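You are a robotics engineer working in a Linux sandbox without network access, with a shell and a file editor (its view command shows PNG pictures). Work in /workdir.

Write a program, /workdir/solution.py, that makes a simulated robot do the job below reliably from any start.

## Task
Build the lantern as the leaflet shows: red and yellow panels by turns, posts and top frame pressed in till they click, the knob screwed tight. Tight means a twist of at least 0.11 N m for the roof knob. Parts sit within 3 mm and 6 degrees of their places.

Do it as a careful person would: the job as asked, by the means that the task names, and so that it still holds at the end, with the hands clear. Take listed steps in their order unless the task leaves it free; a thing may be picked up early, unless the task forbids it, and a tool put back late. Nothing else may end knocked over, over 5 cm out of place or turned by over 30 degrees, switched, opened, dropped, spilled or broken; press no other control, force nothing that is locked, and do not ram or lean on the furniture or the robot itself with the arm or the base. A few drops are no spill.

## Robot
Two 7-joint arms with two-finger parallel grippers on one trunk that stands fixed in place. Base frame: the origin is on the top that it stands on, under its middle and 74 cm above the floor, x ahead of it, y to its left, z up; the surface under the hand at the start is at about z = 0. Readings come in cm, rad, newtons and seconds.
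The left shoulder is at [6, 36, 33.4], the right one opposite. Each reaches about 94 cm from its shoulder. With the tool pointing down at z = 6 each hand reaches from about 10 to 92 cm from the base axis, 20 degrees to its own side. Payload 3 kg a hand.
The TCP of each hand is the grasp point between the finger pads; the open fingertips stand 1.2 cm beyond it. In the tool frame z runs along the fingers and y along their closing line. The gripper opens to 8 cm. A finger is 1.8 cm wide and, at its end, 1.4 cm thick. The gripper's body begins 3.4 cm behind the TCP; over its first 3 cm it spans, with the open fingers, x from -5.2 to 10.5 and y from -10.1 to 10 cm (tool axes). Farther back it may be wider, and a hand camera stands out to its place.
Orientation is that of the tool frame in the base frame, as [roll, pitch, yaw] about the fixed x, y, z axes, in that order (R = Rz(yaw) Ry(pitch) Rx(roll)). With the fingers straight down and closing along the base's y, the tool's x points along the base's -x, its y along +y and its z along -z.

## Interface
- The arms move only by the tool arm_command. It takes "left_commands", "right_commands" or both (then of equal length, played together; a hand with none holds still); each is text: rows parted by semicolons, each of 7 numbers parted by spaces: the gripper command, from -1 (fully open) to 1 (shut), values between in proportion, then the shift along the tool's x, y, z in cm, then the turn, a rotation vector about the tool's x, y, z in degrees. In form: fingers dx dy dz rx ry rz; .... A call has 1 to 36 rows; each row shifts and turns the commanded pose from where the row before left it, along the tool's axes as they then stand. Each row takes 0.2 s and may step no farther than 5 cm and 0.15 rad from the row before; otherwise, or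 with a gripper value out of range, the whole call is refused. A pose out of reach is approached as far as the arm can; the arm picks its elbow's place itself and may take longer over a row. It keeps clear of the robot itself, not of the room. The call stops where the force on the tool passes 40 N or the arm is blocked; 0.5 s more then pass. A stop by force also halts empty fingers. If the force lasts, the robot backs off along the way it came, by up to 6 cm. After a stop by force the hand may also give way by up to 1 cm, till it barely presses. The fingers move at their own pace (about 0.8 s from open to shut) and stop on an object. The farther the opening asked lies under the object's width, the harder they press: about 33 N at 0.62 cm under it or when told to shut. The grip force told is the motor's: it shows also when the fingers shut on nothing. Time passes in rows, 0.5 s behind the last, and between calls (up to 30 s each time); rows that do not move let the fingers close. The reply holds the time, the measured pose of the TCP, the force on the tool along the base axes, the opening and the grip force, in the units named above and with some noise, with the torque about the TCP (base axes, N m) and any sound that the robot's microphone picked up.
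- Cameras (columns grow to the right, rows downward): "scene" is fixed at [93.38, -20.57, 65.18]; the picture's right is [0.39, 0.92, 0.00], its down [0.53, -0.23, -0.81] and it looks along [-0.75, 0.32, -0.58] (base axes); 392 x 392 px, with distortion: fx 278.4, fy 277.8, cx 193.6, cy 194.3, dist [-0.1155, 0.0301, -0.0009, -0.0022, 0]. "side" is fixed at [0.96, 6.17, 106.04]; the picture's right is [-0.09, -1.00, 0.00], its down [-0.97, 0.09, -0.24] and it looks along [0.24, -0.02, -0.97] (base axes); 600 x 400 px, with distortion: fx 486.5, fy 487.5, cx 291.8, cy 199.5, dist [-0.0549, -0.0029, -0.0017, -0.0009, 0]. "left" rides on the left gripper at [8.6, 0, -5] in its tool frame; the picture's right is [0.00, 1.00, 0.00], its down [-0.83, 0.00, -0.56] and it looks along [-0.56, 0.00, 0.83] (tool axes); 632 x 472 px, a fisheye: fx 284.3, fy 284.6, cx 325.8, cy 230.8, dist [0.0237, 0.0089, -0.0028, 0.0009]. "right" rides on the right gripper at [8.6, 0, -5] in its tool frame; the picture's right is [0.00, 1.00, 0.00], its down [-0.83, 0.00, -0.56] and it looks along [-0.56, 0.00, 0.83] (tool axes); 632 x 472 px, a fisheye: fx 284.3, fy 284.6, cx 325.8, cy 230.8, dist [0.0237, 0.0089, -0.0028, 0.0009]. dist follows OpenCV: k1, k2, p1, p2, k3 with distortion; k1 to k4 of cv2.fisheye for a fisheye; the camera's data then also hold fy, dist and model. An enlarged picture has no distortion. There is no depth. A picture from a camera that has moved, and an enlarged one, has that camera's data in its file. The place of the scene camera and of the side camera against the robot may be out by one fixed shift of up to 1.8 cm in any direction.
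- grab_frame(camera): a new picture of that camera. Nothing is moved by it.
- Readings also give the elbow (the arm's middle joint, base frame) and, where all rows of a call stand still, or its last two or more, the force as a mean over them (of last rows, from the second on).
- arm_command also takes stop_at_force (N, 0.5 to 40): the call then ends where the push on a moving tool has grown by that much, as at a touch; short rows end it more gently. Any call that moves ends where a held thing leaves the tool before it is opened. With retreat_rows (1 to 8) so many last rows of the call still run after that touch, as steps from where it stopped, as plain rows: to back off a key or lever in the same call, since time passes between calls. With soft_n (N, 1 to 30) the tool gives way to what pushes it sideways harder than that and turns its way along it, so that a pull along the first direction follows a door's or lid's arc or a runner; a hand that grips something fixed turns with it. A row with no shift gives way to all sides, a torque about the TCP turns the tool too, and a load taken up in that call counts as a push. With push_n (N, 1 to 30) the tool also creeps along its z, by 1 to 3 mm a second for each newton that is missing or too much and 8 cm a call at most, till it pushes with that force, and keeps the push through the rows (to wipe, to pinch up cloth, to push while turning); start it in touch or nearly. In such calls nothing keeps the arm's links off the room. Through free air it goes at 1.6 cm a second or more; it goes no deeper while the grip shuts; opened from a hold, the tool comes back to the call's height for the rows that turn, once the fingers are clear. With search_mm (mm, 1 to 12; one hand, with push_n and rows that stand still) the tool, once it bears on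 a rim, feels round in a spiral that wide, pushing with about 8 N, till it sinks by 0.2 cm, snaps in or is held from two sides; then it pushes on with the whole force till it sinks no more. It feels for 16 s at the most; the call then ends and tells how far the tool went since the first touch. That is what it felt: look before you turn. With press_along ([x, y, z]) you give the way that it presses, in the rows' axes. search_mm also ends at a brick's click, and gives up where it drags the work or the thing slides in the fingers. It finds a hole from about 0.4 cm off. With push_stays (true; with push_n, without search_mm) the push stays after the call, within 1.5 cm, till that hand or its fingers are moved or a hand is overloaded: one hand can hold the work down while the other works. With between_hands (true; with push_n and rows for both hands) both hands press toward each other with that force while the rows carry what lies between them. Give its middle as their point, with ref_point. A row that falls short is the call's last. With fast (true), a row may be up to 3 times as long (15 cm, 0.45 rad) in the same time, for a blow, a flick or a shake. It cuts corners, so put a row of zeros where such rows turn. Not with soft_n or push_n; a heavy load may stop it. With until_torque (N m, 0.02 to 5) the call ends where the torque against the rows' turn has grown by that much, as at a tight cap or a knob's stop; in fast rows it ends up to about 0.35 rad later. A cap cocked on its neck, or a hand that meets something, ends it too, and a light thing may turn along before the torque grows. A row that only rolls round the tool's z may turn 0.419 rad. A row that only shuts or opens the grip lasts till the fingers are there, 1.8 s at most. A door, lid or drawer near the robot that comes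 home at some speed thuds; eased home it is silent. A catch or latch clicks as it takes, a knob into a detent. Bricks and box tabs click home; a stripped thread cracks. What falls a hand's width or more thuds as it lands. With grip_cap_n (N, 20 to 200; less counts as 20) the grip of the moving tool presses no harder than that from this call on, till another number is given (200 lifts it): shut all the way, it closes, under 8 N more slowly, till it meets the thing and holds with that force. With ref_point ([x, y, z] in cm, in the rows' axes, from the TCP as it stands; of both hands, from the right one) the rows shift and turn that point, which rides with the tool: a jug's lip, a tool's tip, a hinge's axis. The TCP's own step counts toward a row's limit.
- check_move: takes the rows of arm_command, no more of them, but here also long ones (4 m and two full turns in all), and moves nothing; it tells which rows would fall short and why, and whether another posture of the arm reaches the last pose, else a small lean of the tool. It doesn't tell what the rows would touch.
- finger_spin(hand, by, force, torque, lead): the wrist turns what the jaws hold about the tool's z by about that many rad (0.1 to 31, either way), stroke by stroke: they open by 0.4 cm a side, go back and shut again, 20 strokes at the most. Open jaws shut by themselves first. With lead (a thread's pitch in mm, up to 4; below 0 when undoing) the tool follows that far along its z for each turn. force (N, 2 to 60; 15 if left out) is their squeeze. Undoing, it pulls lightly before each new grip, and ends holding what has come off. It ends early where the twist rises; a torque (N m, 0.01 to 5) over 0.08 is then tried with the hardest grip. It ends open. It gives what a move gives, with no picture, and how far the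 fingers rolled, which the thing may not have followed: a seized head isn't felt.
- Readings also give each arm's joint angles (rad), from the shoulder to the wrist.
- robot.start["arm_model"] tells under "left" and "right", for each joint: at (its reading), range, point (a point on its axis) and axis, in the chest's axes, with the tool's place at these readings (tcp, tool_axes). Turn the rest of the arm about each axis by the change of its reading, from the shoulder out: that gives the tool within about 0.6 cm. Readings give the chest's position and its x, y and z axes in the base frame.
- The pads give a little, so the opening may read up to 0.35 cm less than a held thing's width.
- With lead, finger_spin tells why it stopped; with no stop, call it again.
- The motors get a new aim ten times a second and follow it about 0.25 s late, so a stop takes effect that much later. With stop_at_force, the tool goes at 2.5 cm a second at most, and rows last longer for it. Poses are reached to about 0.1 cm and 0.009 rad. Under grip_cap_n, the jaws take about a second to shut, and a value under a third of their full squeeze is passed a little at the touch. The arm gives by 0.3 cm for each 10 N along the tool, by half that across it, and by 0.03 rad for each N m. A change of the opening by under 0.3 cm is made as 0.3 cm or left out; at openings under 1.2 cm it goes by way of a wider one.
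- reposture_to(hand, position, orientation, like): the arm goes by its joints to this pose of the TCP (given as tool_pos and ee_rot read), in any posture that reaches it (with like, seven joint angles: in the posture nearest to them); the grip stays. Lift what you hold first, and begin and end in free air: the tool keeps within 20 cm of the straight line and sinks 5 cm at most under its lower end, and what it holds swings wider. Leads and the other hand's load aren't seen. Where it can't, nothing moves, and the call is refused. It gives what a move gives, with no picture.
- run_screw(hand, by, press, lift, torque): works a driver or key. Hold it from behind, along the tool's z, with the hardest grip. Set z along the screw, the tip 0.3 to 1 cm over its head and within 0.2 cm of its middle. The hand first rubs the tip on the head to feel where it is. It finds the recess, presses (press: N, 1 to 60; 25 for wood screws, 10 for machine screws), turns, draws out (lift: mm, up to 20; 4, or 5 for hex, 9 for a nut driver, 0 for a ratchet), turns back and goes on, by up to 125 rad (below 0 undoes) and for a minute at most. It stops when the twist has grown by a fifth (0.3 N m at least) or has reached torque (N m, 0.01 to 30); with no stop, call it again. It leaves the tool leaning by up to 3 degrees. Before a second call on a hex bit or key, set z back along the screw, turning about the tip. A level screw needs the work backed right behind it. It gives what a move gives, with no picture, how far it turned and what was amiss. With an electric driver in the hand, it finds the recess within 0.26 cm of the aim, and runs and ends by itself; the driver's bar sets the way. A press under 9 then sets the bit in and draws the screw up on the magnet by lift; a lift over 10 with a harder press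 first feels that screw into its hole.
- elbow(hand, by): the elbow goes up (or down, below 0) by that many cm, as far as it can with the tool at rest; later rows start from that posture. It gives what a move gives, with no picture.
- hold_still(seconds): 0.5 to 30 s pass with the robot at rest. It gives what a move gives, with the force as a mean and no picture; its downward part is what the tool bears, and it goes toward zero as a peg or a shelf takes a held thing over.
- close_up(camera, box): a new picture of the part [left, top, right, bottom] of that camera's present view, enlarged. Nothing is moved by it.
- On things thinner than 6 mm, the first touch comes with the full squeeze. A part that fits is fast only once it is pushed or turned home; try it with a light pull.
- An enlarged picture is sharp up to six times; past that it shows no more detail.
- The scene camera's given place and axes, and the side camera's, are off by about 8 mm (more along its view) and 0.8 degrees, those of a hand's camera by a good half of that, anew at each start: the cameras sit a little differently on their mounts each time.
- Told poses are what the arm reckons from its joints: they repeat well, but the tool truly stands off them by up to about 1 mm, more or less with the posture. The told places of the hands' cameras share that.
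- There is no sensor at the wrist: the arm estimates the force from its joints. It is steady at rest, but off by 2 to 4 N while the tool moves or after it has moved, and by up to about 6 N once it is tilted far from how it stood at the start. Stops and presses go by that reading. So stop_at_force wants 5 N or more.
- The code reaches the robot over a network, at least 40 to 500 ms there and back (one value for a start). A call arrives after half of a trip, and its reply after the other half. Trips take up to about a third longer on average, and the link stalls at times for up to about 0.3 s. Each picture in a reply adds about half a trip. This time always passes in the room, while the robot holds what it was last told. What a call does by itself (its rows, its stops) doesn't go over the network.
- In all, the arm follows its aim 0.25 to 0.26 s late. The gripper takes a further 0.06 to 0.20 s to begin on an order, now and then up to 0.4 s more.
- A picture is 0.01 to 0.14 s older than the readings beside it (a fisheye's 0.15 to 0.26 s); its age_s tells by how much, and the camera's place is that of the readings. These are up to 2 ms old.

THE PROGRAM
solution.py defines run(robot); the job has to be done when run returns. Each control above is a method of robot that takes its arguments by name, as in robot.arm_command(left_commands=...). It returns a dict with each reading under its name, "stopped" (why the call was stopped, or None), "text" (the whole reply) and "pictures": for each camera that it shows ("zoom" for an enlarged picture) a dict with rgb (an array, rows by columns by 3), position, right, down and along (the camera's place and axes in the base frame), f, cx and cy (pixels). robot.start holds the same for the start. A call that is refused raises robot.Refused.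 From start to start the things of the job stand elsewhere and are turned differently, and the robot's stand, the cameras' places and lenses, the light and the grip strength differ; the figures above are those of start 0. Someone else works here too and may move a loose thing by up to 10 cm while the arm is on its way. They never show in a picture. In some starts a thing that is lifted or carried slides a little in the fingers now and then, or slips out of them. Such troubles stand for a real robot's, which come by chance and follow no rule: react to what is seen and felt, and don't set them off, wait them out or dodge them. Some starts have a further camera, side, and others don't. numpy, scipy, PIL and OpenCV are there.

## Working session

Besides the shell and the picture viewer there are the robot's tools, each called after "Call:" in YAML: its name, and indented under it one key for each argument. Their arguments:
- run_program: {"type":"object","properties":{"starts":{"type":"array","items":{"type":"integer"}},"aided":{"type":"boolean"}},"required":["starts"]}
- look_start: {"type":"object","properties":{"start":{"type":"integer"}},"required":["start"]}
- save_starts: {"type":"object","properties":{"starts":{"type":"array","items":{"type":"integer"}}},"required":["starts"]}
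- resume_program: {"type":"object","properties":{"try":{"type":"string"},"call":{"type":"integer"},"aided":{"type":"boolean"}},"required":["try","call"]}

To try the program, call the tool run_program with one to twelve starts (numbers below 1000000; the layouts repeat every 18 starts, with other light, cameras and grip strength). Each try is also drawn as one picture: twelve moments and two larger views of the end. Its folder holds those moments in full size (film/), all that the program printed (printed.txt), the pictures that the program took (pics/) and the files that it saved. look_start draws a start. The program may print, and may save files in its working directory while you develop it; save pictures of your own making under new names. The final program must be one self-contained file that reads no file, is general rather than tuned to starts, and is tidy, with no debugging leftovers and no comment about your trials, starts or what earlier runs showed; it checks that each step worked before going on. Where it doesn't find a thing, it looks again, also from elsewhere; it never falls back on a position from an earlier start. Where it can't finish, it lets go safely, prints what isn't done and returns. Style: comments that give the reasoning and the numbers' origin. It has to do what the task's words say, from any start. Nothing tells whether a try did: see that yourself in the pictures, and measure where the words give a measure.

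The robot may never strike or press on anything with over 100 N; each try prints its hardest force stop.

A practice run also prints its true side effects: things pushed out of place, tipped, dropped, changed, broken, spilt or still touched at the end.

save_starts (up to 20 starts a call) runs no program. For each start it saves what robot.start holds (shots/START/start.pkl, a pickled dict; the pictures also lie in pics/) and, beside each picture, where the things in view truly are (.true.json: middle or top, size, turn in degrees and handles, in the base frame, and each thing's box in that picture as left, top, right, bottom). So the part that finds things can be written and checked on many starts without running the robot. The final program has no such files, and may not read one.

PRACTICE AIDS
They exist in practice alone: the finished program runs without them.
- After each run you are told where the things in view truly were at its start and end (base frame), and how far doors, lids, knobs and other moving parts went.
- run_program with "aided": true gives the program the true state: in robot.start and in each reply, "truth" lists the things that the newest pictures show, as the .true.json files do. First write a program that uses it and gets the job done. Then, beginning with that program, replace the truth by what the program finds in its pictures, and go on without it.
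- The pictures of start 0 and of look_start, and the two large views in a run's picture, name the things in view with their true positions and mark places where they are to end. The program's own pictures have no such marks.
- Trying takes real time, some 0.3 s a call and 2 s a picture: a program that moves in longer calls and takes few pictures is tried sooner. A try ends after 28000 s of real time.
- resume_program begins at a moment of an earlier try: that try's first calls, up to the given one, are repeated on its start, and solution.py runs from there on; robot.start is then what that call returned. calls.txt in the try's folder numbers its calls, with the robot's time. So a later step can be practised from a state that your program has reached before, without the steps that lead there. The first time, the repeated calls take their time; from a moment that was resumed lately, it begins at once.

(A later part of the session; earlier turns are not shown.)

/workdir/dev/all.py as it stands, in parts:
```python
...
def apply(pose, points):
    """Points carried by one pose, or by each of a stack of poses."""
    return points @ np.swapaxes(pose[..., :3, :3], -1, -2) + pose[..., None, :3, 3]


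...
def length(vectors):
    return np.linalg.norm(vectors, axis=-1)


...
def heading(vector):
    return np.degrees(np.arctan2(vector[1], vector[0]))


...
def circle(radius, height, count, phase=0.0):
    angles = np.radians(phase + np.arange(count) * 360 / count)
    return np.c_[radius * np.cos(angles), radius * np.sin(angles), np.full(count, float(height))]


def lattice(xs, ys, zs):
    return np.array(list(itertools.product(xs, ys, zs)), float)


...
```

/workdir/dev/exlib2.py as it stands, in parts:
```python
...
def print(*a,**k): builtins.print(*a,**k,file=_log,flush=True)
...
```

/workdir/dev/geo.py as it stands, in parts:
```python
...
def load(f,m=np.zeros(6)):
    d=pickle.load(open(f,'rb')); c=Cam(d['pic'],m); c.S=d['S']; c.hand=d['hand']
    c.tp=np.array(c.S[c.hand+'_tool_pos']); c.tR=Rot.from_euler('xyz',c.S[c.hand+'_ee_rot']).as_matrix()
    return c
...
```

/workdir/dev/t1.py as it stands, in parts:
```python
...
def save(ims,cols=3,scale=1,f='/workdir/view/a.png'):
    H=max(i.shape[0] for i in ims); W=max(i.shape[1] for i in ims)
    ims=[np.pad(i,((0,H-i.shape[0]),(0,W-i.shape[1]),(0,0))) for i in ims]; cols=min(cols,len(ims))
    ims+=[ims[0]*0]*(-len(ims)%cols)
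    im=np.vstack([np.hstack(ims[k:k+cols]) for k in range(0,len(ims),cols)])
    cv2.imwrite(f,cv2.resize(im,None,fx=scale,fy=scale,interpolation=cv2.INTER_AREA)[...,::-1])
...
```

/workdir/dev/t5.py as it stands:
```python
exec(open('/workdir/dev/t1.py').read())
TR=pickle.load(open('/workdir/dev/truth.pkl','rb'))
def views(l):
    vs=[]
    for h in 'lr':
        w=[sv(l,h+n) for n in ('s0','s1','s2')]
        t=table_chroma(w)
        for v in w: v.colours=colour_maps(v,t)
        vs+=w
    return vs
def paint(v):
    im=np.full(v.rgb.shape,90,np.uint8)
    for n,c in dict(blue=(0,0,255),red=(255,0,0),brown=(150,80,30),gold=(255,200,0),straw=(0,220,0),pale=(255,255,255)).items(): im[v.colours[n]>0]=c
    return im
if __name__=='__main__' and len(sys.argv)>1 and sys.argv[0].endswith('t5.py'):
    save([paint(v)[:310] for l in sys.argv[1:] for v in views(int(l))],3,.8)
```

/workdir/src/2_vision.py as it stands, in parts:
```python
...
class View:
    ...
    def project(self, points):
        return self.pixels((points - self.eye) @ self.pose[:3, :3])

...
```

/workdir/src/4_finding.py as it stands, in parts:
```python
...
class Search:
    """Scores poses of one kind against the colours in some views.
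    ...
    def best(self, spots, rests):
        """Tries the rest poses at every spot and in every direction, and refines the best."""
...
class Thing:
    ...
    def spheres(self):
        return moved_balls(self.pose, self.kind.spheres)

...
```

View /workdir/view/a.png

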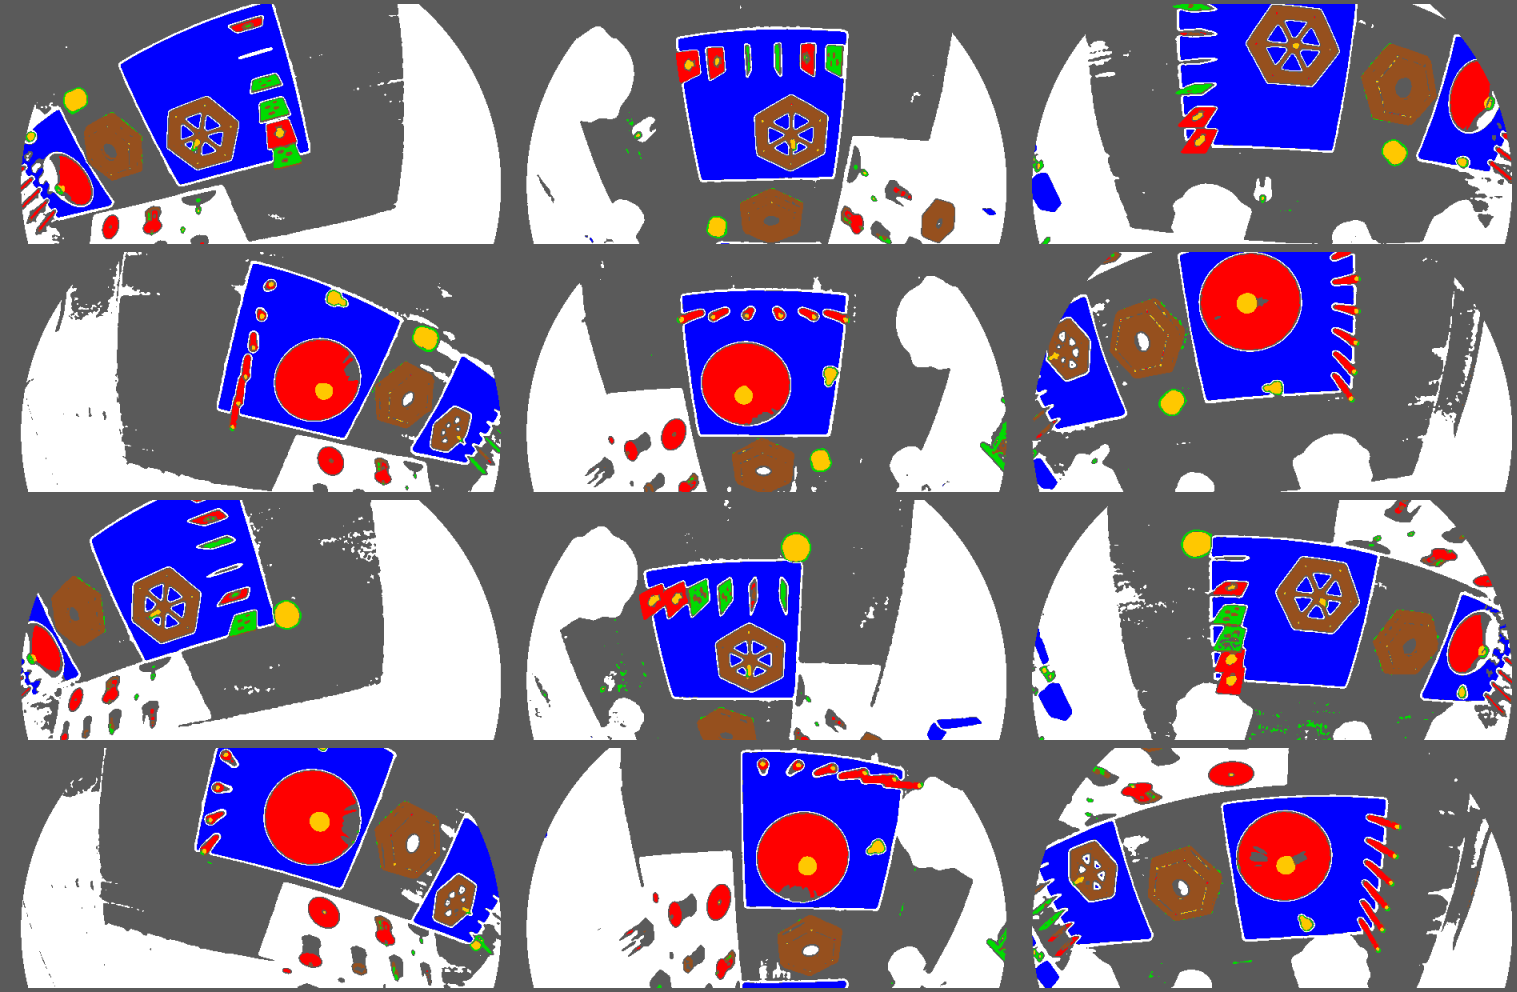

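```bash
cd /workdir && cat > dev/t6.py <<'E'
exec(open('/workdir/dev/t5.py').read())
def dr(v,things):
    im=np.clip(v.picture['rgb']*1.2,0,255).astype(np.uint8)
    for t in things:
        for p in v.project(t.spheres[:,:3]):
            if abs(p).max()<3000: cv2.circle(im,tuple(int(a) for a in p*16),10,(0,255,0),-1,cv2.LINE_AA,4)
    return im
ims=[]
for l in map(int,sys.argv[1:]):
    vs=views(l); known=[]; s=str(l); t0=time.time()
    def floor(P):
        z=np.zeros(len(P))
        for t in known:
            if t.kind is TRAY: z[np.all(np.abs(apply(inverse(t.pose),P)[:,:2])<TRAY.half,1)]=.6
        return np.c_[P[:,:2],z]
    def grid(x0,x1,y0,y1,st): return floor(lattice(np.arange(x0,x1,st),np.arange(y0,y1,st),[0]))
    for kind,G,name in ((TRAY,(15,50,-50,0,2),None),(TRAY,(15,50,0,50,2),None),(LEAFLET,(50,90,-30,30,2.5),None),(ROOF,(0,66,-60,60,2),'lantern roof'),(BASE,(0,66,-60,60,1.5),'lantern base'),(FRAME,(0,66,-60,60,1.5),None),(HOLDER,(-6,66,-60,60,1.2),'candle holder'),(KNOB,(-6,66,-60,60,1),None),(CANDLE,(-6,66,-60,60,1),'battery candle')):
        t1=time.time(); sp=grid(*G)
        if kind is TRAY: sp[:,2]=0
        p,sc=Search(kind,vs,known).best(sp,kind.rests[:2] if kind is KNOB else kind.rests[:1])
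        known.append(Thing(kind,p))
        s+=' %s %.2f'%(kind.name[-4:],sc)
        s+=' e%.1f'%length(p[:2,3]-TR[l][name][0]['centre'][:2]) if name else ' (%.0f %.0f y%.0f)'%(*p[:2,3],heading(p[:3,0]))
    print(s,'t%.0f'%(time.time()-t0),flush=True)
    ims+=[dr(vs[1],known),dr(vs[4],known)]
save(ims[:12],4,.7)
E
python3 dev/t6.py 0 6 9 14 15 17
```

```text
0 tray 0.47 (28 -20 y-0) tray 0.35 (30 31 y1) flet 0.54 (62 4 y3) roof 0.53 e0.5 base 0.74 e0.4 rame 0.57 (35 26 y32) lder 0.34 e0.5 knob 0.46 (16 -21 y75) ndle 0.35 e58.5 t5
6 tray 0.45 (33 -26 y1) tray 0.42 (35 26 y0) flet 0.62 (67 1 y-0) roof 0.58 e0.2 base 0.69 e0.1 rame 0.62 (40 21 y31) lder 0.57 e0.2 knob 0.36 (21 -27 y-9) ndle 0.31 e64.1 t5
9 tray 0.60 (28 -21 y-0) tray 0.47 (30 31 y-0) flet 0.61 (62 6 y2) roof 0.51 e0.5 base 0.82 e0.2 rame 0.80 (35 26 y29) lder 0.61 e0.2 knob 0.57 (17 -19 y-63) ndle 0.39 e42.5 t5
14 tray 0.55 (33 -35 y90) tray 0.59 (35 16 y-0) flet 0.24 (64 -34 y-123) roof 0.67 e0.6 base 0.78 e0.0 rame 0.78 (40 11 y30) lder 0.40 e0.2 knob 0.47 (5 -21 y-77) ndle 0.30 e55.4 t5
15 tray 0.38 (38 -31 y-1) tray 0.38 (40 21 y1) flet 0.49 (72 -7 y-1) roof 0.61 e0.4 base 0.75 e0.6 rame 0.55 (44 16 y45) lder 0.23 e0.2 knob 0.44 (15 -25 y74) ndle 0.28 e49.6 t5
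17 tray 0.47 (28 -31 y-2) tray 0.65 (30 21 y1) flet 0.31 (68 -1 y-84) roof 0.57 e0.4 base 0.84 e0.3 rame 0.84 (35 16 y31) lder 0.68 e0.1 knob 0.54 (16 -30 y28) ndle 0.35 e46.5 t5
```

View /workdir/view/a.png

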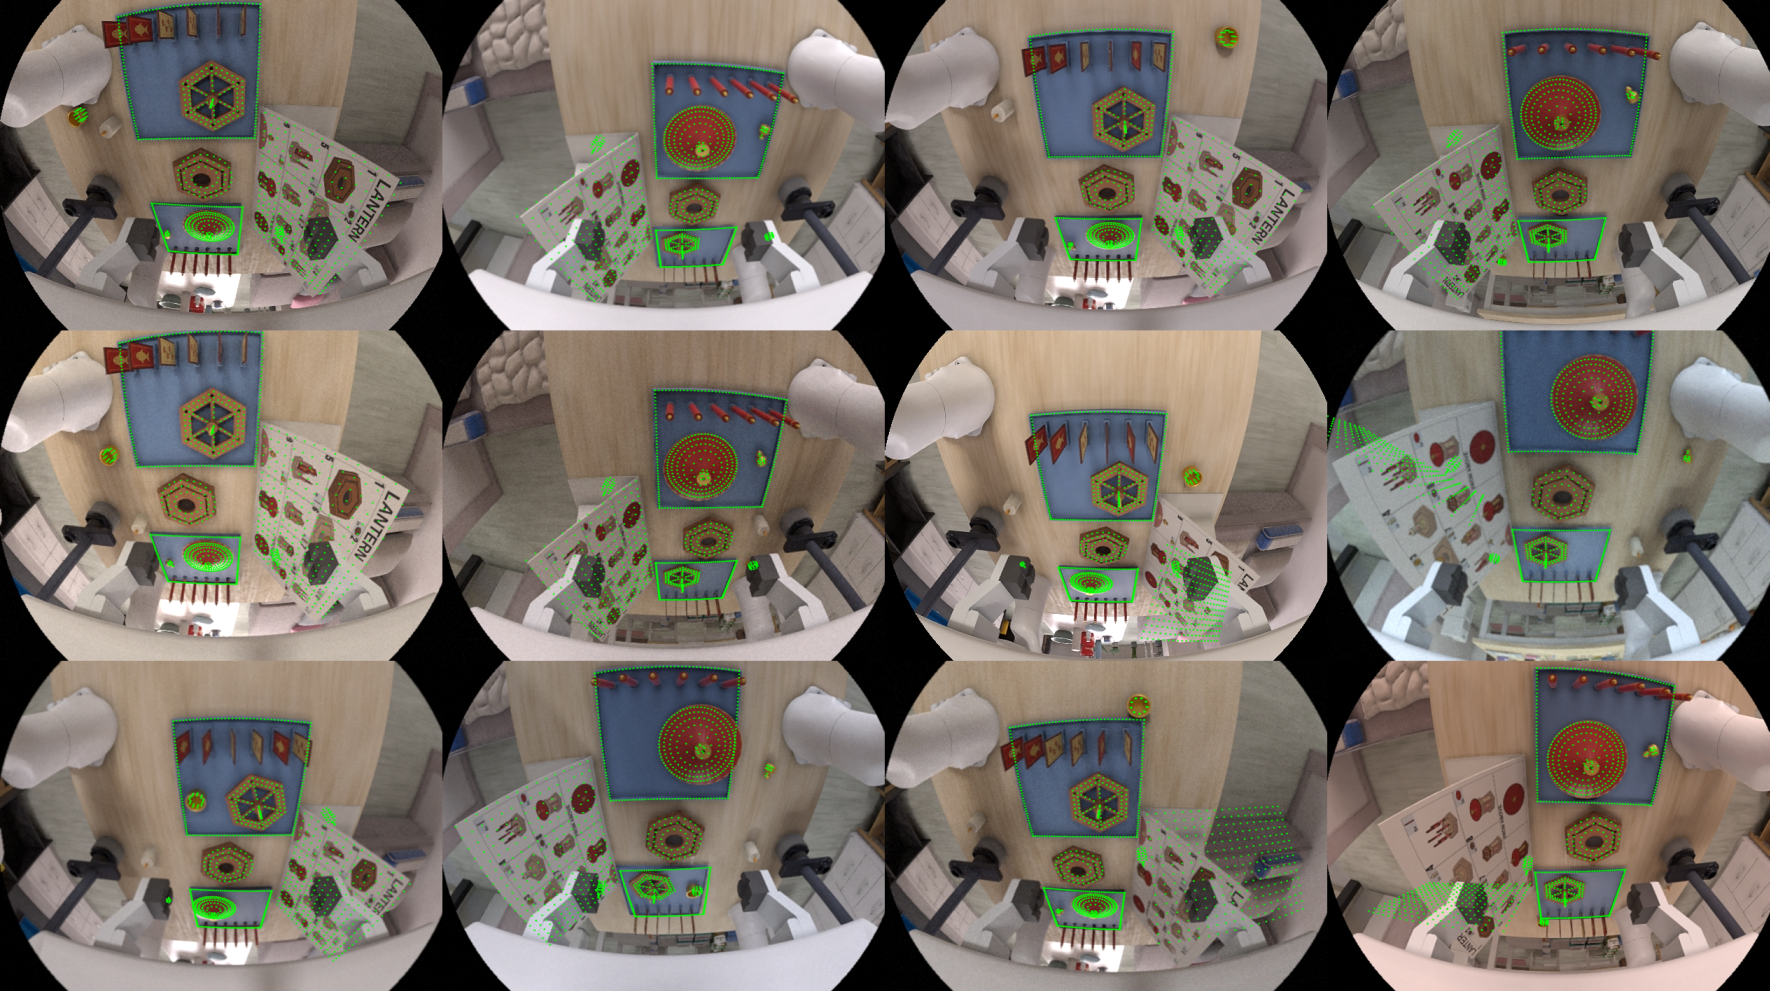

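```bash
cd /workdir && sed -n '/^def run/,$p' dev/collect.py; python3 - <<'E'
import pickle
d=pickle.load(open('/workdir/shots/0/start.pkl','rb'))
print([k for k in d]); print(d['text'][-600:]); print({k:v for k,v in d['pictures']['left'].items() if k!='rgb'})
E
head -c 1500 runs/014_start16/log.txt; grep -h -o "stopped[^']*\|heard[^']*" runs/01*/log.txt | sort | uniq -c | sort -rn | head -20; head -c 900 dev/probe1.txt
```

```text
def run(robot):
    x=X(robot)
    for h,sg in (('right',1),('left',-1)):
        p,R=x.aim[h]
        x.go(h,[p[0],p[1],37],R); x.go(h,[38,-sg*34,36],down(sg*15))
    for h,sg in (('right',1),('left',-1)):
        x.shot(h,h[0]+'s0')
        x.go(h,[38,-sg*29,36],down(sg*90)); x.shot(h,h[0]+'s1')
        x.go(h,[34,-sg*24,36],down(sg*175)); x.shot(h,h[0]+'s2')
        B=np.array([t['centre'] for t in x.S['truth'] if t['name']=='lantern base'][0]); B[2]=2.4
        for i,(yaw,z,back) in enumerate([(180,20,-2),(90,14,0),(0,17,3)]):
            a=np.radians(sg*yaw)
            x.go(h,[B[0]-back*np.cos(a),B[1]-back*np.sin(a),z],down(sg*yaw))
            x.zoom(h,h[0]+'c%d'%i,B,2700/(z+6))
        x.go(h,[40,-sg*20,30],down(0)); x.go(h,[45,-sg*48,38],down(0))
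['stopped', 'text', 'clock', 'left_tool_pos', 'left_ee_rot', 'left_contact_force', 'left_wrist_torque', 'left_gripper_width', 'left_grasp_force', 'left_joint angles', 'left_elbow', 'right_tool_pos', 'right_ee_rot', 'right_contact_force', 'right_wrist_torque', 'right_gripper_width', 'right_grasp_force', 'right_joint angles', 'right_elbow', 'chest position', 'chest axes', 'pictures', 'arm_model']
: [0.0, 0.0, 0.0]
left_wrist_torque: [0.0, 0.0, 0.0]
left_gripper_width: 7.99
left_grasp_force: 0.1
left_joint angles: [-0.476, -0.511, 0.052, 2.656, 0.03, 0.995, -0.447]
left_elbow: [-1.1, 31.8, 65.0]
right_tool_pos: [48.39, 3.38, 33.43]
right_ee_rot: [3.141, 0.0, 3.141]
right_contact_force: [0.0, 0.0, 0.0]
right_wrist_torque: [0.0, 0.0, 0.0]
right_gripper_width: 7.99
right_grasp_force: 0.1
right_joint angles: [0.665, 0.091, 0.087, 1.95, -0.009, 1.101, 0.754]
right_elbow: [14.21, -28.58, 64.09]
chest position: [-0.0, 0.01, 33.41]
chest axes: [[1.0, 0.0, 0.0], [0.0, 1.0, 0.0], [0.0, 0.0, 1.0]]
{'position': array([31.42, 51.39, 35.28]), 'right': array([-1.e-03,  1.e+00,  4.e-04]), 'down': array([8.273e-01, 5.000e-04, 5.618e-01]), 'along': array([ 0.5618,  0.0009, -0.8273]), 'f': 284.3, 'cx': 325.8, 'cy': 230.8, 'fy': 284.6, 'dist': array([ 0.0237,  0.0089, -0.0028,  0.0009]), 'model': 'fisheye', 'age_s': 0.214}
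go left [38.9, 25.0, 32.0]   [38.85, 25.06, 32.02] [-3.14, 0.79, 1.573] F [-0.6, -0.7, -2.6] w 8.0 0.2 None 329.1 []
go right [33, -22, 27]   [33.04, -22.03, 27.06] [3.14, 0.0, 3.14] F [1.9, 0.1, -1.6] w 7.97 0.1 None 332.1 []
go right [33, -22, 27]   [33.08, -22.02, 27.1] [-3.138, -0.002, 1.478] F [1.4, 1.8, -0.8] w 7.97 0.1 None 335.1 []
go right [26.12, -23.43, 20.0]   [26.14, -23.51, 20.07] [3.138, 0.352, 1.478] F [2.1, 1.9, -0.4] w 7.97 0.0 None 336.4 []
go right [26.12, -23.43, 5.2]   [26.18, -23.44, 5.28] [-3.141, 0.351, 1.48] F [0.6, 0.9, -0.5] w 7.97 0.2 None 337.8 []
go right [26.12, -23.43, 2.2]   [26.17, -23.45, 2.25] [-3.141, 0.347, 1.48] F [0.3, 1.0, 0.3] w 7.97 0.1 None 339.6 []
   [26.14, -23.4, 2.25] [-3.14, 0.347, 1.494] F [-1.3, 3.8, -1.2] w 2.91 30.9 None 345.2 []
go right [26.12, -23.43, 12.0]   [26.13, -23.41, 12.01] [3.141, 0.344, 1.478] F [1.0, 1.4, -2.6] w 2.46 31.1 None 346.4 []
go right [36, -24, 14]   [36.04, -23.98, 14.07] [3.14, -0.171, 1.49] F [1.5, 1.4, -1.1] w 2.46 30.2 None 348.4 []
go right [40, -24, 14]   [39.99, -23.97, 14.03] [-3.14, -0.962, 2.36] F [0.3, 3.4, -0.6] w 2.46 31.2 None 350.8 []
go right [40, -24, 4]   [40.03, -23.97, 4.02] [-3.14, -0.958, 2.358] F [0.2, 4.4, -0.6] w 2.46 31.5 None 352.1 []
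go right [40.0, -24.0, 1.5]   [39.94, -23.95, 2.74] [-3.14, -0.961, 2.358] F [0.1, 4.4, -0.9] w 2.46 30.6 stopped in row 1 (right hand): the force on the tool changed by as much as was asked; the commanded pose now lies on the row's line,      14 stopped in row 1 (right hand): the force on the tool changed by as much as was asked; the commanded pose now lies on the row
     12 stopped in row 1 (left hand): the force on the tool changed by as much as was asked; the commanded pose now lies on the row
      8 stopped
      7 heard: snap
      4 stopped: the jaws are shut, and hold nothing
      2 stopped in row 2 (right hand): the force on the tool changed by as much as was asked; the commanded pose now lies on the row
      1 stopped: the twist at the wrist rose to the torque asked for
      1 stopped in row 2 (right hand): the held thing left the tool; the commanded pose is now the measured one 371.8 [
      1 stopped in row 2 (right hand): the held thing left the tool; the commanded pose is now the measured one
go left [40, 40, 30]   [39.94, 39.97, 29.94] [3.14, 0.0, 2.094] F [-0.8, -0.5, -0.5] w 7.99 0.0 None 2.2 []
go right [40, -36, 30]   [39.89, -36.0, 29.97] [3.141, 0.003, -2.089] F [-0.6, 1.9, -0.4] w 7.99 0.0 None 4.7 []
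   [39.98, -36.02, 29.94] [3.141, 0.0, -2.094] F [-0.6, 1.8, -0.5] w 3.0 0.1 None 6.1 []
right [17.5, -31.5, 10.6] camera up cols lean -90..90
15 b- b- b- b- b- b- b- 
30 j- b- b- b- j- j- b- 
45 j- b- j- j- OK b- b- 
60 j- j- b- b- OK b- b- 
80 b- b- b- OK OK b- b- 
19.761488914489746
right [17.5, -31.5, 10.6] camera low cols lean -90..90
15 b- b- b- b- b- b- b- 
30 j- b- b- b- b- b- b- 
45 j- b- b- b- OK b- b- 
60 j- b- b- b- OK b- b- 
80 b- b- b- OK OK b- b- 
24.06506085395813
   [39.98, -36.02, 29.94] [3.141, 0.0, -2.094] F [-0.5, 1.8, -0.4] w 3.0 0.0 None 16.5 []
right [17.5, -41.5, 10.6] camera up cols lean -90..90
15 j- j- b- b- b- b- b- 
30 j- b- j- b- b- b- b- 
```

```bash
cd /workdir && grep -h "force on the tool changed" runs/01*/log.txt | head -3 | cut -c1-500; grep -h "heard" runs/01*/log.txt | head -3 | cut -c1-520; grep -h -i "reach" runs/0*/log.txt runs/0*/printed.txt | cut -c1-600 | sort | uniq | head -8; cat dev/probe1.txt | tail -n +16 | tr '\n' '|' | cut -c1-2800; cat runs/016_start16/log.txt | cut -c1-260 | tail -22
```

```text
go right [44.15, 2.98, 10.6]   [44.21, 3.07, 11.26] [3.142, 0.003, -3.141] F [1.4, 2.3, -0.3] w 1.17 31.1 stopped in row 1 (right hand): the force on the tool changed by as much as was asked; the commanded pose now lies on the row's line, as far along as the tool got 41.7 ['heard: snap', "stopped in row 1 (right hand): the force on the tool changed by as much as was asked; the commanded pose now lies on the row's line, as far along as the tool got"]
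go left [44.25, -0.03, 9.5]   [44.33, -0.04, 10.59] [3.14, 0.0, 1.569] F [-0.1, 0.0, 2.1] w 0.26 30.2 stopped in row 1 (left hand): the force on the tool changed by as much as was asked; the commanded pose now lies on the row's line, as far along as the tool got 134.2 ["stopped in row 1 (left hand): the force on the tool changed by as much as was asked; the commanded pose now lies on the row's line, as far along as the tool got"]
go left [41.65, 4.47, 9.5]   [41.67, 4.51, 10.59] [3.14, -0.002, 2.621] F [0.5, 0.1, 2.3] w 0.26 31.3 stopped in row 1 (left hand): the force on the tool changed by as much as was asked; the commanded pose now lies on the row's line, as far along as the tool got 151.7 ["stopped in row 1 (left hand): the force on the tool changed by as much as was asked; the commanded pose now lies on the row's line, as far along as the tool got"]
   rest [39.04, 6.08, 11.25] [0.0, -0.8, 12.7] [-0.28, 0.07, 0.1] 1.17 ['heard: snap']
go right [44.15, 2.98, 10.6]   [44.21, 3.07, 11.26] [3.142, 0.003, -3.141] F [1.4, 2.3, -0.3] w 1.17 31.1 stopped in row 1 (right hand): the force on the tool changed by as much as was asked; the commanded pose now lies on the row's line, as far along as the tool got 41.7 ['heard: snap', "stopped in row 1 (right hand): the force on the tool changed by as much as was asked; the commanded pose now lies on the row's line, as far along as the tool got"]
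go right [33.75, 2.98, 10.6]   [33.69, 3.02, 11.33] [-3.142, 0.0, -3.142] F [-1.6, -3.2, 16.6] w 1.17 30.7 None 59.1 ['heard: snap']
-95.3741336591774 -45 every row is in reach
84.6258663408226 45 every row is in reach
OK  every row is in reach
[0, 0, 15] {'stopped': None, 'text': "right hand would fall short: row 11, 12, 13, 14, 15 (row 11: the arm would meet the robot's body; short by 1.2 cm and 0.087 rad; no clear posture reaches the last pose from here)", 'right hand would fall short': "row 11, 12, 13, 14, 15 (row 11: the arm would meet the robot's body; short by 1.2 cm and 0.087 rad; no clear posture reaches the last pose from here)", 'truth': [{'name': 'lantern base', 'centre': [31.3, 5.1, 1.2], 'size': [17.0, 14.7, 2.4], 'yaw': -92.0, 'tilt': 0, 'foot_top_z': [0.0, 2.4]}, {'name': 'candle holder', 'centre': [0.1, 24.0, 1.4], '
[18, -20, 22] {'stopped': None, 'text': "right hand would fall short: row 13, 14, 15 (row 13: the arm would meet the robot's body; short by 0.9 cm and 0.07 rad; no clear posture reaches the last pose from here; it does with the tool turned by [-0.227, -0.14, 0.0] rad about the base axes)", 'right hand would fall short': "row 13, 14, 15 (row 13: the arm would meet the robot's body; short by 0.9 cm and 0.07 rad; no clear posture reaches the last pose from here; it does with the tool turned by [-0.227, -0.14, 0.0] rad about the base axes)", 'truth': [{'name': 'lantern base', 'centre': [31.3, 5.1,
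[18, -20, 22] {'stopped': None, 'text': 'right hand would fall short: row 7 (row 7: joint 2, 4 at its end (1 is at the shoulder); short by 3.7 cm and 0.0 rad; no clear posture reaches the last pose from here; it does with the tool turned by [-0.262, 0.0, 0.0] rad about the base axes)', 'right hand would fall short': 'row 7 (row 7: joint 2, 4 at its end (1 is at the shoulder); short by 3.7 cm and 0.0 rad; no clear posture reaches the last pose from here; it does with the tool turned by [-0.262, 0.0, 0.0] rad about the base axes)', 'truth': [{'name': 'lantern base', 'centre': [31.3, 5.1, 1.2], '
[3, -3, 2] {'stopped': None, 'text': "right hand would fall short: row 11, 12, 13, 14, 15 (row 11: the arm would meet the robot's body; short by 1.4 cm and 0.087 rad; no clear posture reaches the last pose from here)", 'right hand would fall short': "row 11, 12, 13, 14, 15 (row 11: the arm would meet the robot's body; short by 1.4 cm and 0.087 rad; no clear posture reaches the last pose from here)", 'truth': [{'name': 'lantern base', 'centre': [31.3, 5.1, 1.2], 'size': [17.0, 14.7, 2.4], 'yaw': -92.0, 'tilt': 0, 'foot_top_z': [0.0, 2.4]}, {'name': 'candle holder', 'centre': [0.1, 24.0, 1.4], '
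[31, 20, 30] {'stopped': None, 'text': 'every row is in reach', 'every row is in reach': '', 'truth': [{'name': 'lantern base', 'centre': [31.3, 5.1, 1.2], 'size': [17.0, 14.7, 2.4], 'yaw': -92.0, 'tilt': 0, 'foot_top_z': [0.0, 2.4]}, {'name': 'candle holder', 'centre': [0.1, 24.0, 1.4], 'size': [4.5, 4.5, 2.8], 'yaw': 71.0, 'tilt': 0, 'foot_top_z': [0.0, 2.8]}, {'name': 'battery candle', 'centre': [10.7, 21.0, 3.5], 'size': [3.6, 3.6, 7.0], 'yaw': 17.0, 'tilt': 0, 'foot_top_z': [0.0, 7.0]}, {'name': 'fish panel', 'centre': [19.4, 40.5, 6.1], 'size': [4.4, 0.3, 11.0], 'yaw': -90.0, 'tilt': 1, 
80 b- b- b- OK OK b- b- |24.06506085395813|   [39.98, -36.02, 29.94] [3.141, 0.0, -2.094] F [-0.5, 1.8, -0.4] w 3.0 0.0 None 16.5 []|right [17.5, -41.5, 10.6] camera up cols lean -90..90|15 j- j- b- b- b- b- b- |30 j- b- j- b- b- b- b- |45 b- OK OK OK j- b- b- |60 b- OK OK OK b- b- b- |80 b- OK OK OK b- b- j- |16.56315851211548|right [17.5, -41.5, 10.6] camera low cols lean -90..90|15 j- j+ b+ b+ b- b- j- |30 j- j- b- b- b- b- j- |45 b- OK OK OK b- b- j- |60 b- OK OK OK b- b- j- |80 b- OK OK OK b- b- j- |21.10847020149231|   [40.01, 39.99, 29.93] [3.14, 0.0, 2.094] F [-0.5, -0.9, 0.0] w 3.03 0.2 None 27.5 []|left [19.4, 40.5, 10.8] camera up cols lean -90..90|15 b- b- b- b- j- j+ j- |30 b- b- b- b- OK b- j- |45 b- b- j+ OK OK OK b- |60 b- j- OK OK OK OK b- |80 b- b- OK OK OK OK b- |15.922350883483887|left [19.4, 40.5, 10.8] camera low cols lean -90..90|15 j- b- b- b+ b+ j+ j- |30 j- b- b- b- b- j- j- |45 j- b- OK OK OK OK b- |60 j- b- OK OK OK OK b- |80 j- b- OK OK OK OK b- |19.315678119659424|   [40.01, 40.0, 29.93] [3.14, 0.0, 2.094] F [-0.6, -0.7, 0.0] w 3.03 0.0 None 38.0 []|left [23.6, 40.5, 10.8] camera up cols lean -90..90|15 b- b- b+ b+ j+ j+ j- |30 b- b- b- OK OK OK j- |45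 b- OK OK OK OK OK OK |60 b- OK OK OK OK OK OK |80 b- OK OK OK OK OK OK |11.285957098007202|left [23.6, 40.5, 10.8] camera low cols lean -90..90|15 j- b- b+ b+ b+ j+ j- |30 j- b- b- OK OK OK j- |45 j- OK OK OK OK OK OK |60 j- OK OK OK OK OK OK |80 j- OK OK OK OK OK OK |14.348231315612793|   [39.98, -36.02, 29.94] [3.141, 0.0, -2.094] F [-0.4, 1.8, -0.6] w 3.0 0.1 None 48.2 []|right [18.7, -35.2, 1.4] camera up cols lean -90..90|15 b- b- b- b- b- b- b- |30 j- j- b- b- b- b- b- |45 j- b- b- b- b- j- j- |60 b- b- b+ OK OK b- b- |80 b- b- OK OK OK b- b- |14.019524574279785|right [18.7, -35.2, 1.4] camera low cols lean -90..90|15 b- b- b- b- b- b- j- |30 j- j- j- b+ b- b- j- |45 j- b- OK OK OK b- j- |60 b- b- OK OK OK b- j- |80 b- b- OK OK OK b- j- |14.710384607315063|b-  right hand would fall short: row 4, 5 (row 4: the arm would meet the robot's body; short by 1.1 cm and 0.0 rad; no clear posture reaches the last pose from here; it does with the tool turned by [0.017, 0.035, -0.262] rad about the base axes)|j-  right hand would fall short: row 2, 4, 5 (row 2: joint 2, 7 at its end (1 is at the shoulder); short by 0.2 cm and 0.07 rad; no clear posture reaches the last pose from here; it does with the tool turned by [-0.262, 0.0, 0.0] rad about the base axes)|OK  every row is in reach|j+  left hand would fall short: row 4, 5 (row 4: joint 2, 4 at its end (1 is at the shoulder); short by 3.2 cm and 0.0 rad; another posture of the arm reaches the last pose)|b+  right hand would fall short: row 4, 5 (row 4: the arm would meet the robot's body; short by 6.4 cm and 0.0 rad; another p
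   [40.08, -24.04, 12.05] [-3.14, 0.0, -1.571] F [2.1, -0.1, -1.4] w 4.46 0.0 None 366.8 []
go right [39.57, -23.64, 5.0]   [39.55, -23.56, 5.05] [-3.14, -0.002, -1.572] F [1.1, 0.4, -0.6] w 4.46 0.0 None 367.9 []
go right [39.57, -23.64, 2.0]   [39.5, -23.6, 2.02] [-3.142, 0.0, -1.571] F [1.7, 0.7, 0.2] w 4.46 0.1 None 369.7 []
   [39.51, -23.61, 2.03] [-3.14, 0.0, -1.571] F [1.3, 0.7, 0.5] w 2.54 31.1 None 370.9 []
go right [39.57, -23.64, 3.0]   [39.52, -23.62, 2.95] [-3.142, 0.0, -1.572] F [1.1, 0.9, -1.1] w 2.54 31.4 None 372.4 []
go right [39.57, -23.64, 5.0]   [39.56, -23.59, 5.02] [-3.142, 0.0, -1.572] F [1.9, 1.3, -3.2] w 2.54 31.2 None 373.9 []
go right [39.57, -23.64, 8.0]   [39.52, -23.59, 8.02] [-3.14, 0.0, -1.572] F [1.5, 0.6, -2.7] w 2.54 30.8 None 375.6 []
go right [39.57, -23.64, 12.0]   [39.54, -23.64, 11.99] [-3.142, 0.0, -1.571] F [1.4, 1.1, -2.7] w 2.54 31.2 None 377.3 []
go right [39.57, -23.64, 24.0]   [39.54, -23.58, 24.04] [-3.142, 0.0, -1.571] F [1.6, 0.7, -2.4] w 2.54 31.1 None 380.1 []
go right [38.83, 0.02, 24.0]   [38.79, 0.01, 24.06] [-3.14, 0.0, -1.571] F [1.5, -0.3, -0.6] w 2.54 31.1 None 382.5 []
go right [38.83, 0.02, 21.2]   [38.74, 0.05, 21.23] [-3.14, 0.0, -1.572] F [0.2, -0.6, -1.4] w 2.54 31.2 None 383.3 []
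   rest [38.75, 0.04, 21.24] [0.2, -0.5, -1.6] [-0.01, -0.03, -0.07] 2.54 []
go left [38.83, 12.76, 26.34]   [38.74, 12.77, 26.29] [-3.141, 0.958, 1.567] F [-0.5, 1.6, -1.8] w 8.0 0.0 None 385.8 []
go right [38.83, 0.02, 19.0]   [38.86, 0.06, 20.26] [-3.14, 0.0, -1.571] F [0.9, 0.6, 0.0] w 2.54 31.5 stopped in row 1 (right hand): the force on the tool changed by as much as was asked; the commanded pose now lies on the row's line, as far along as the tool
   resync
   rest [38.84, 0.04, 20.26] [3.9, 2.2, -1.5] [-0.15, 0.02, -0.01] 2.54 []
spin [38.81, -0.04, 20.09] [3.138, -0.007, 2.131] [1.0, 1.1, -1.8] [-0.22, 0.06, -0.16] 4.06 None 432.3 ['fingers rolled: 12.008', 'strokes: 5'] ['stopped', 'text', 'clock', 'chest position', 'chest axes', 'fingers rolled', 'strokes', 'truth', 'pictures']
spin [38.86, -0.04, 19.91] [3.127, 0.005, 2.691] [1.4, 1.5, -2.0] [-0.27, 0.12, -0.07] 4.06 None 482.5 ['fingers rolled: 12.008', 'strokes: 5'] ['stopped', 'text', 'clock', 'chest position', 'chest axes', 'fingers rolled', 'strokes', 'truth', 'pictures']
spin [38.63, -0.03, 19.86] [3.123, 0.007, -3.033] [1.7, 2.2, -2.1] [-0.22, 0.1, -0.05] 4.06 None 534.5 ['fingers rolled: 12.008', 'strokes: 5'] ['stopped', 'text', 'clock', 'chest position', 'chest axes', 'fingers rolled', 'strokes', 'truth', 'pictures']
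spin [38.64, 0.04, 19.79] [3.141, 0.021, -1.694] [1.8, 0.4, -1.0] [-0.07, 0.16, -0.08] 4.02 the twist at the wrist rose to the torque asked for 560.0 ['fingers rolled: 1.815', 'strokes: 4', 'stopped: the twist at the wrist rose to the torque asked for'] ['stop
```

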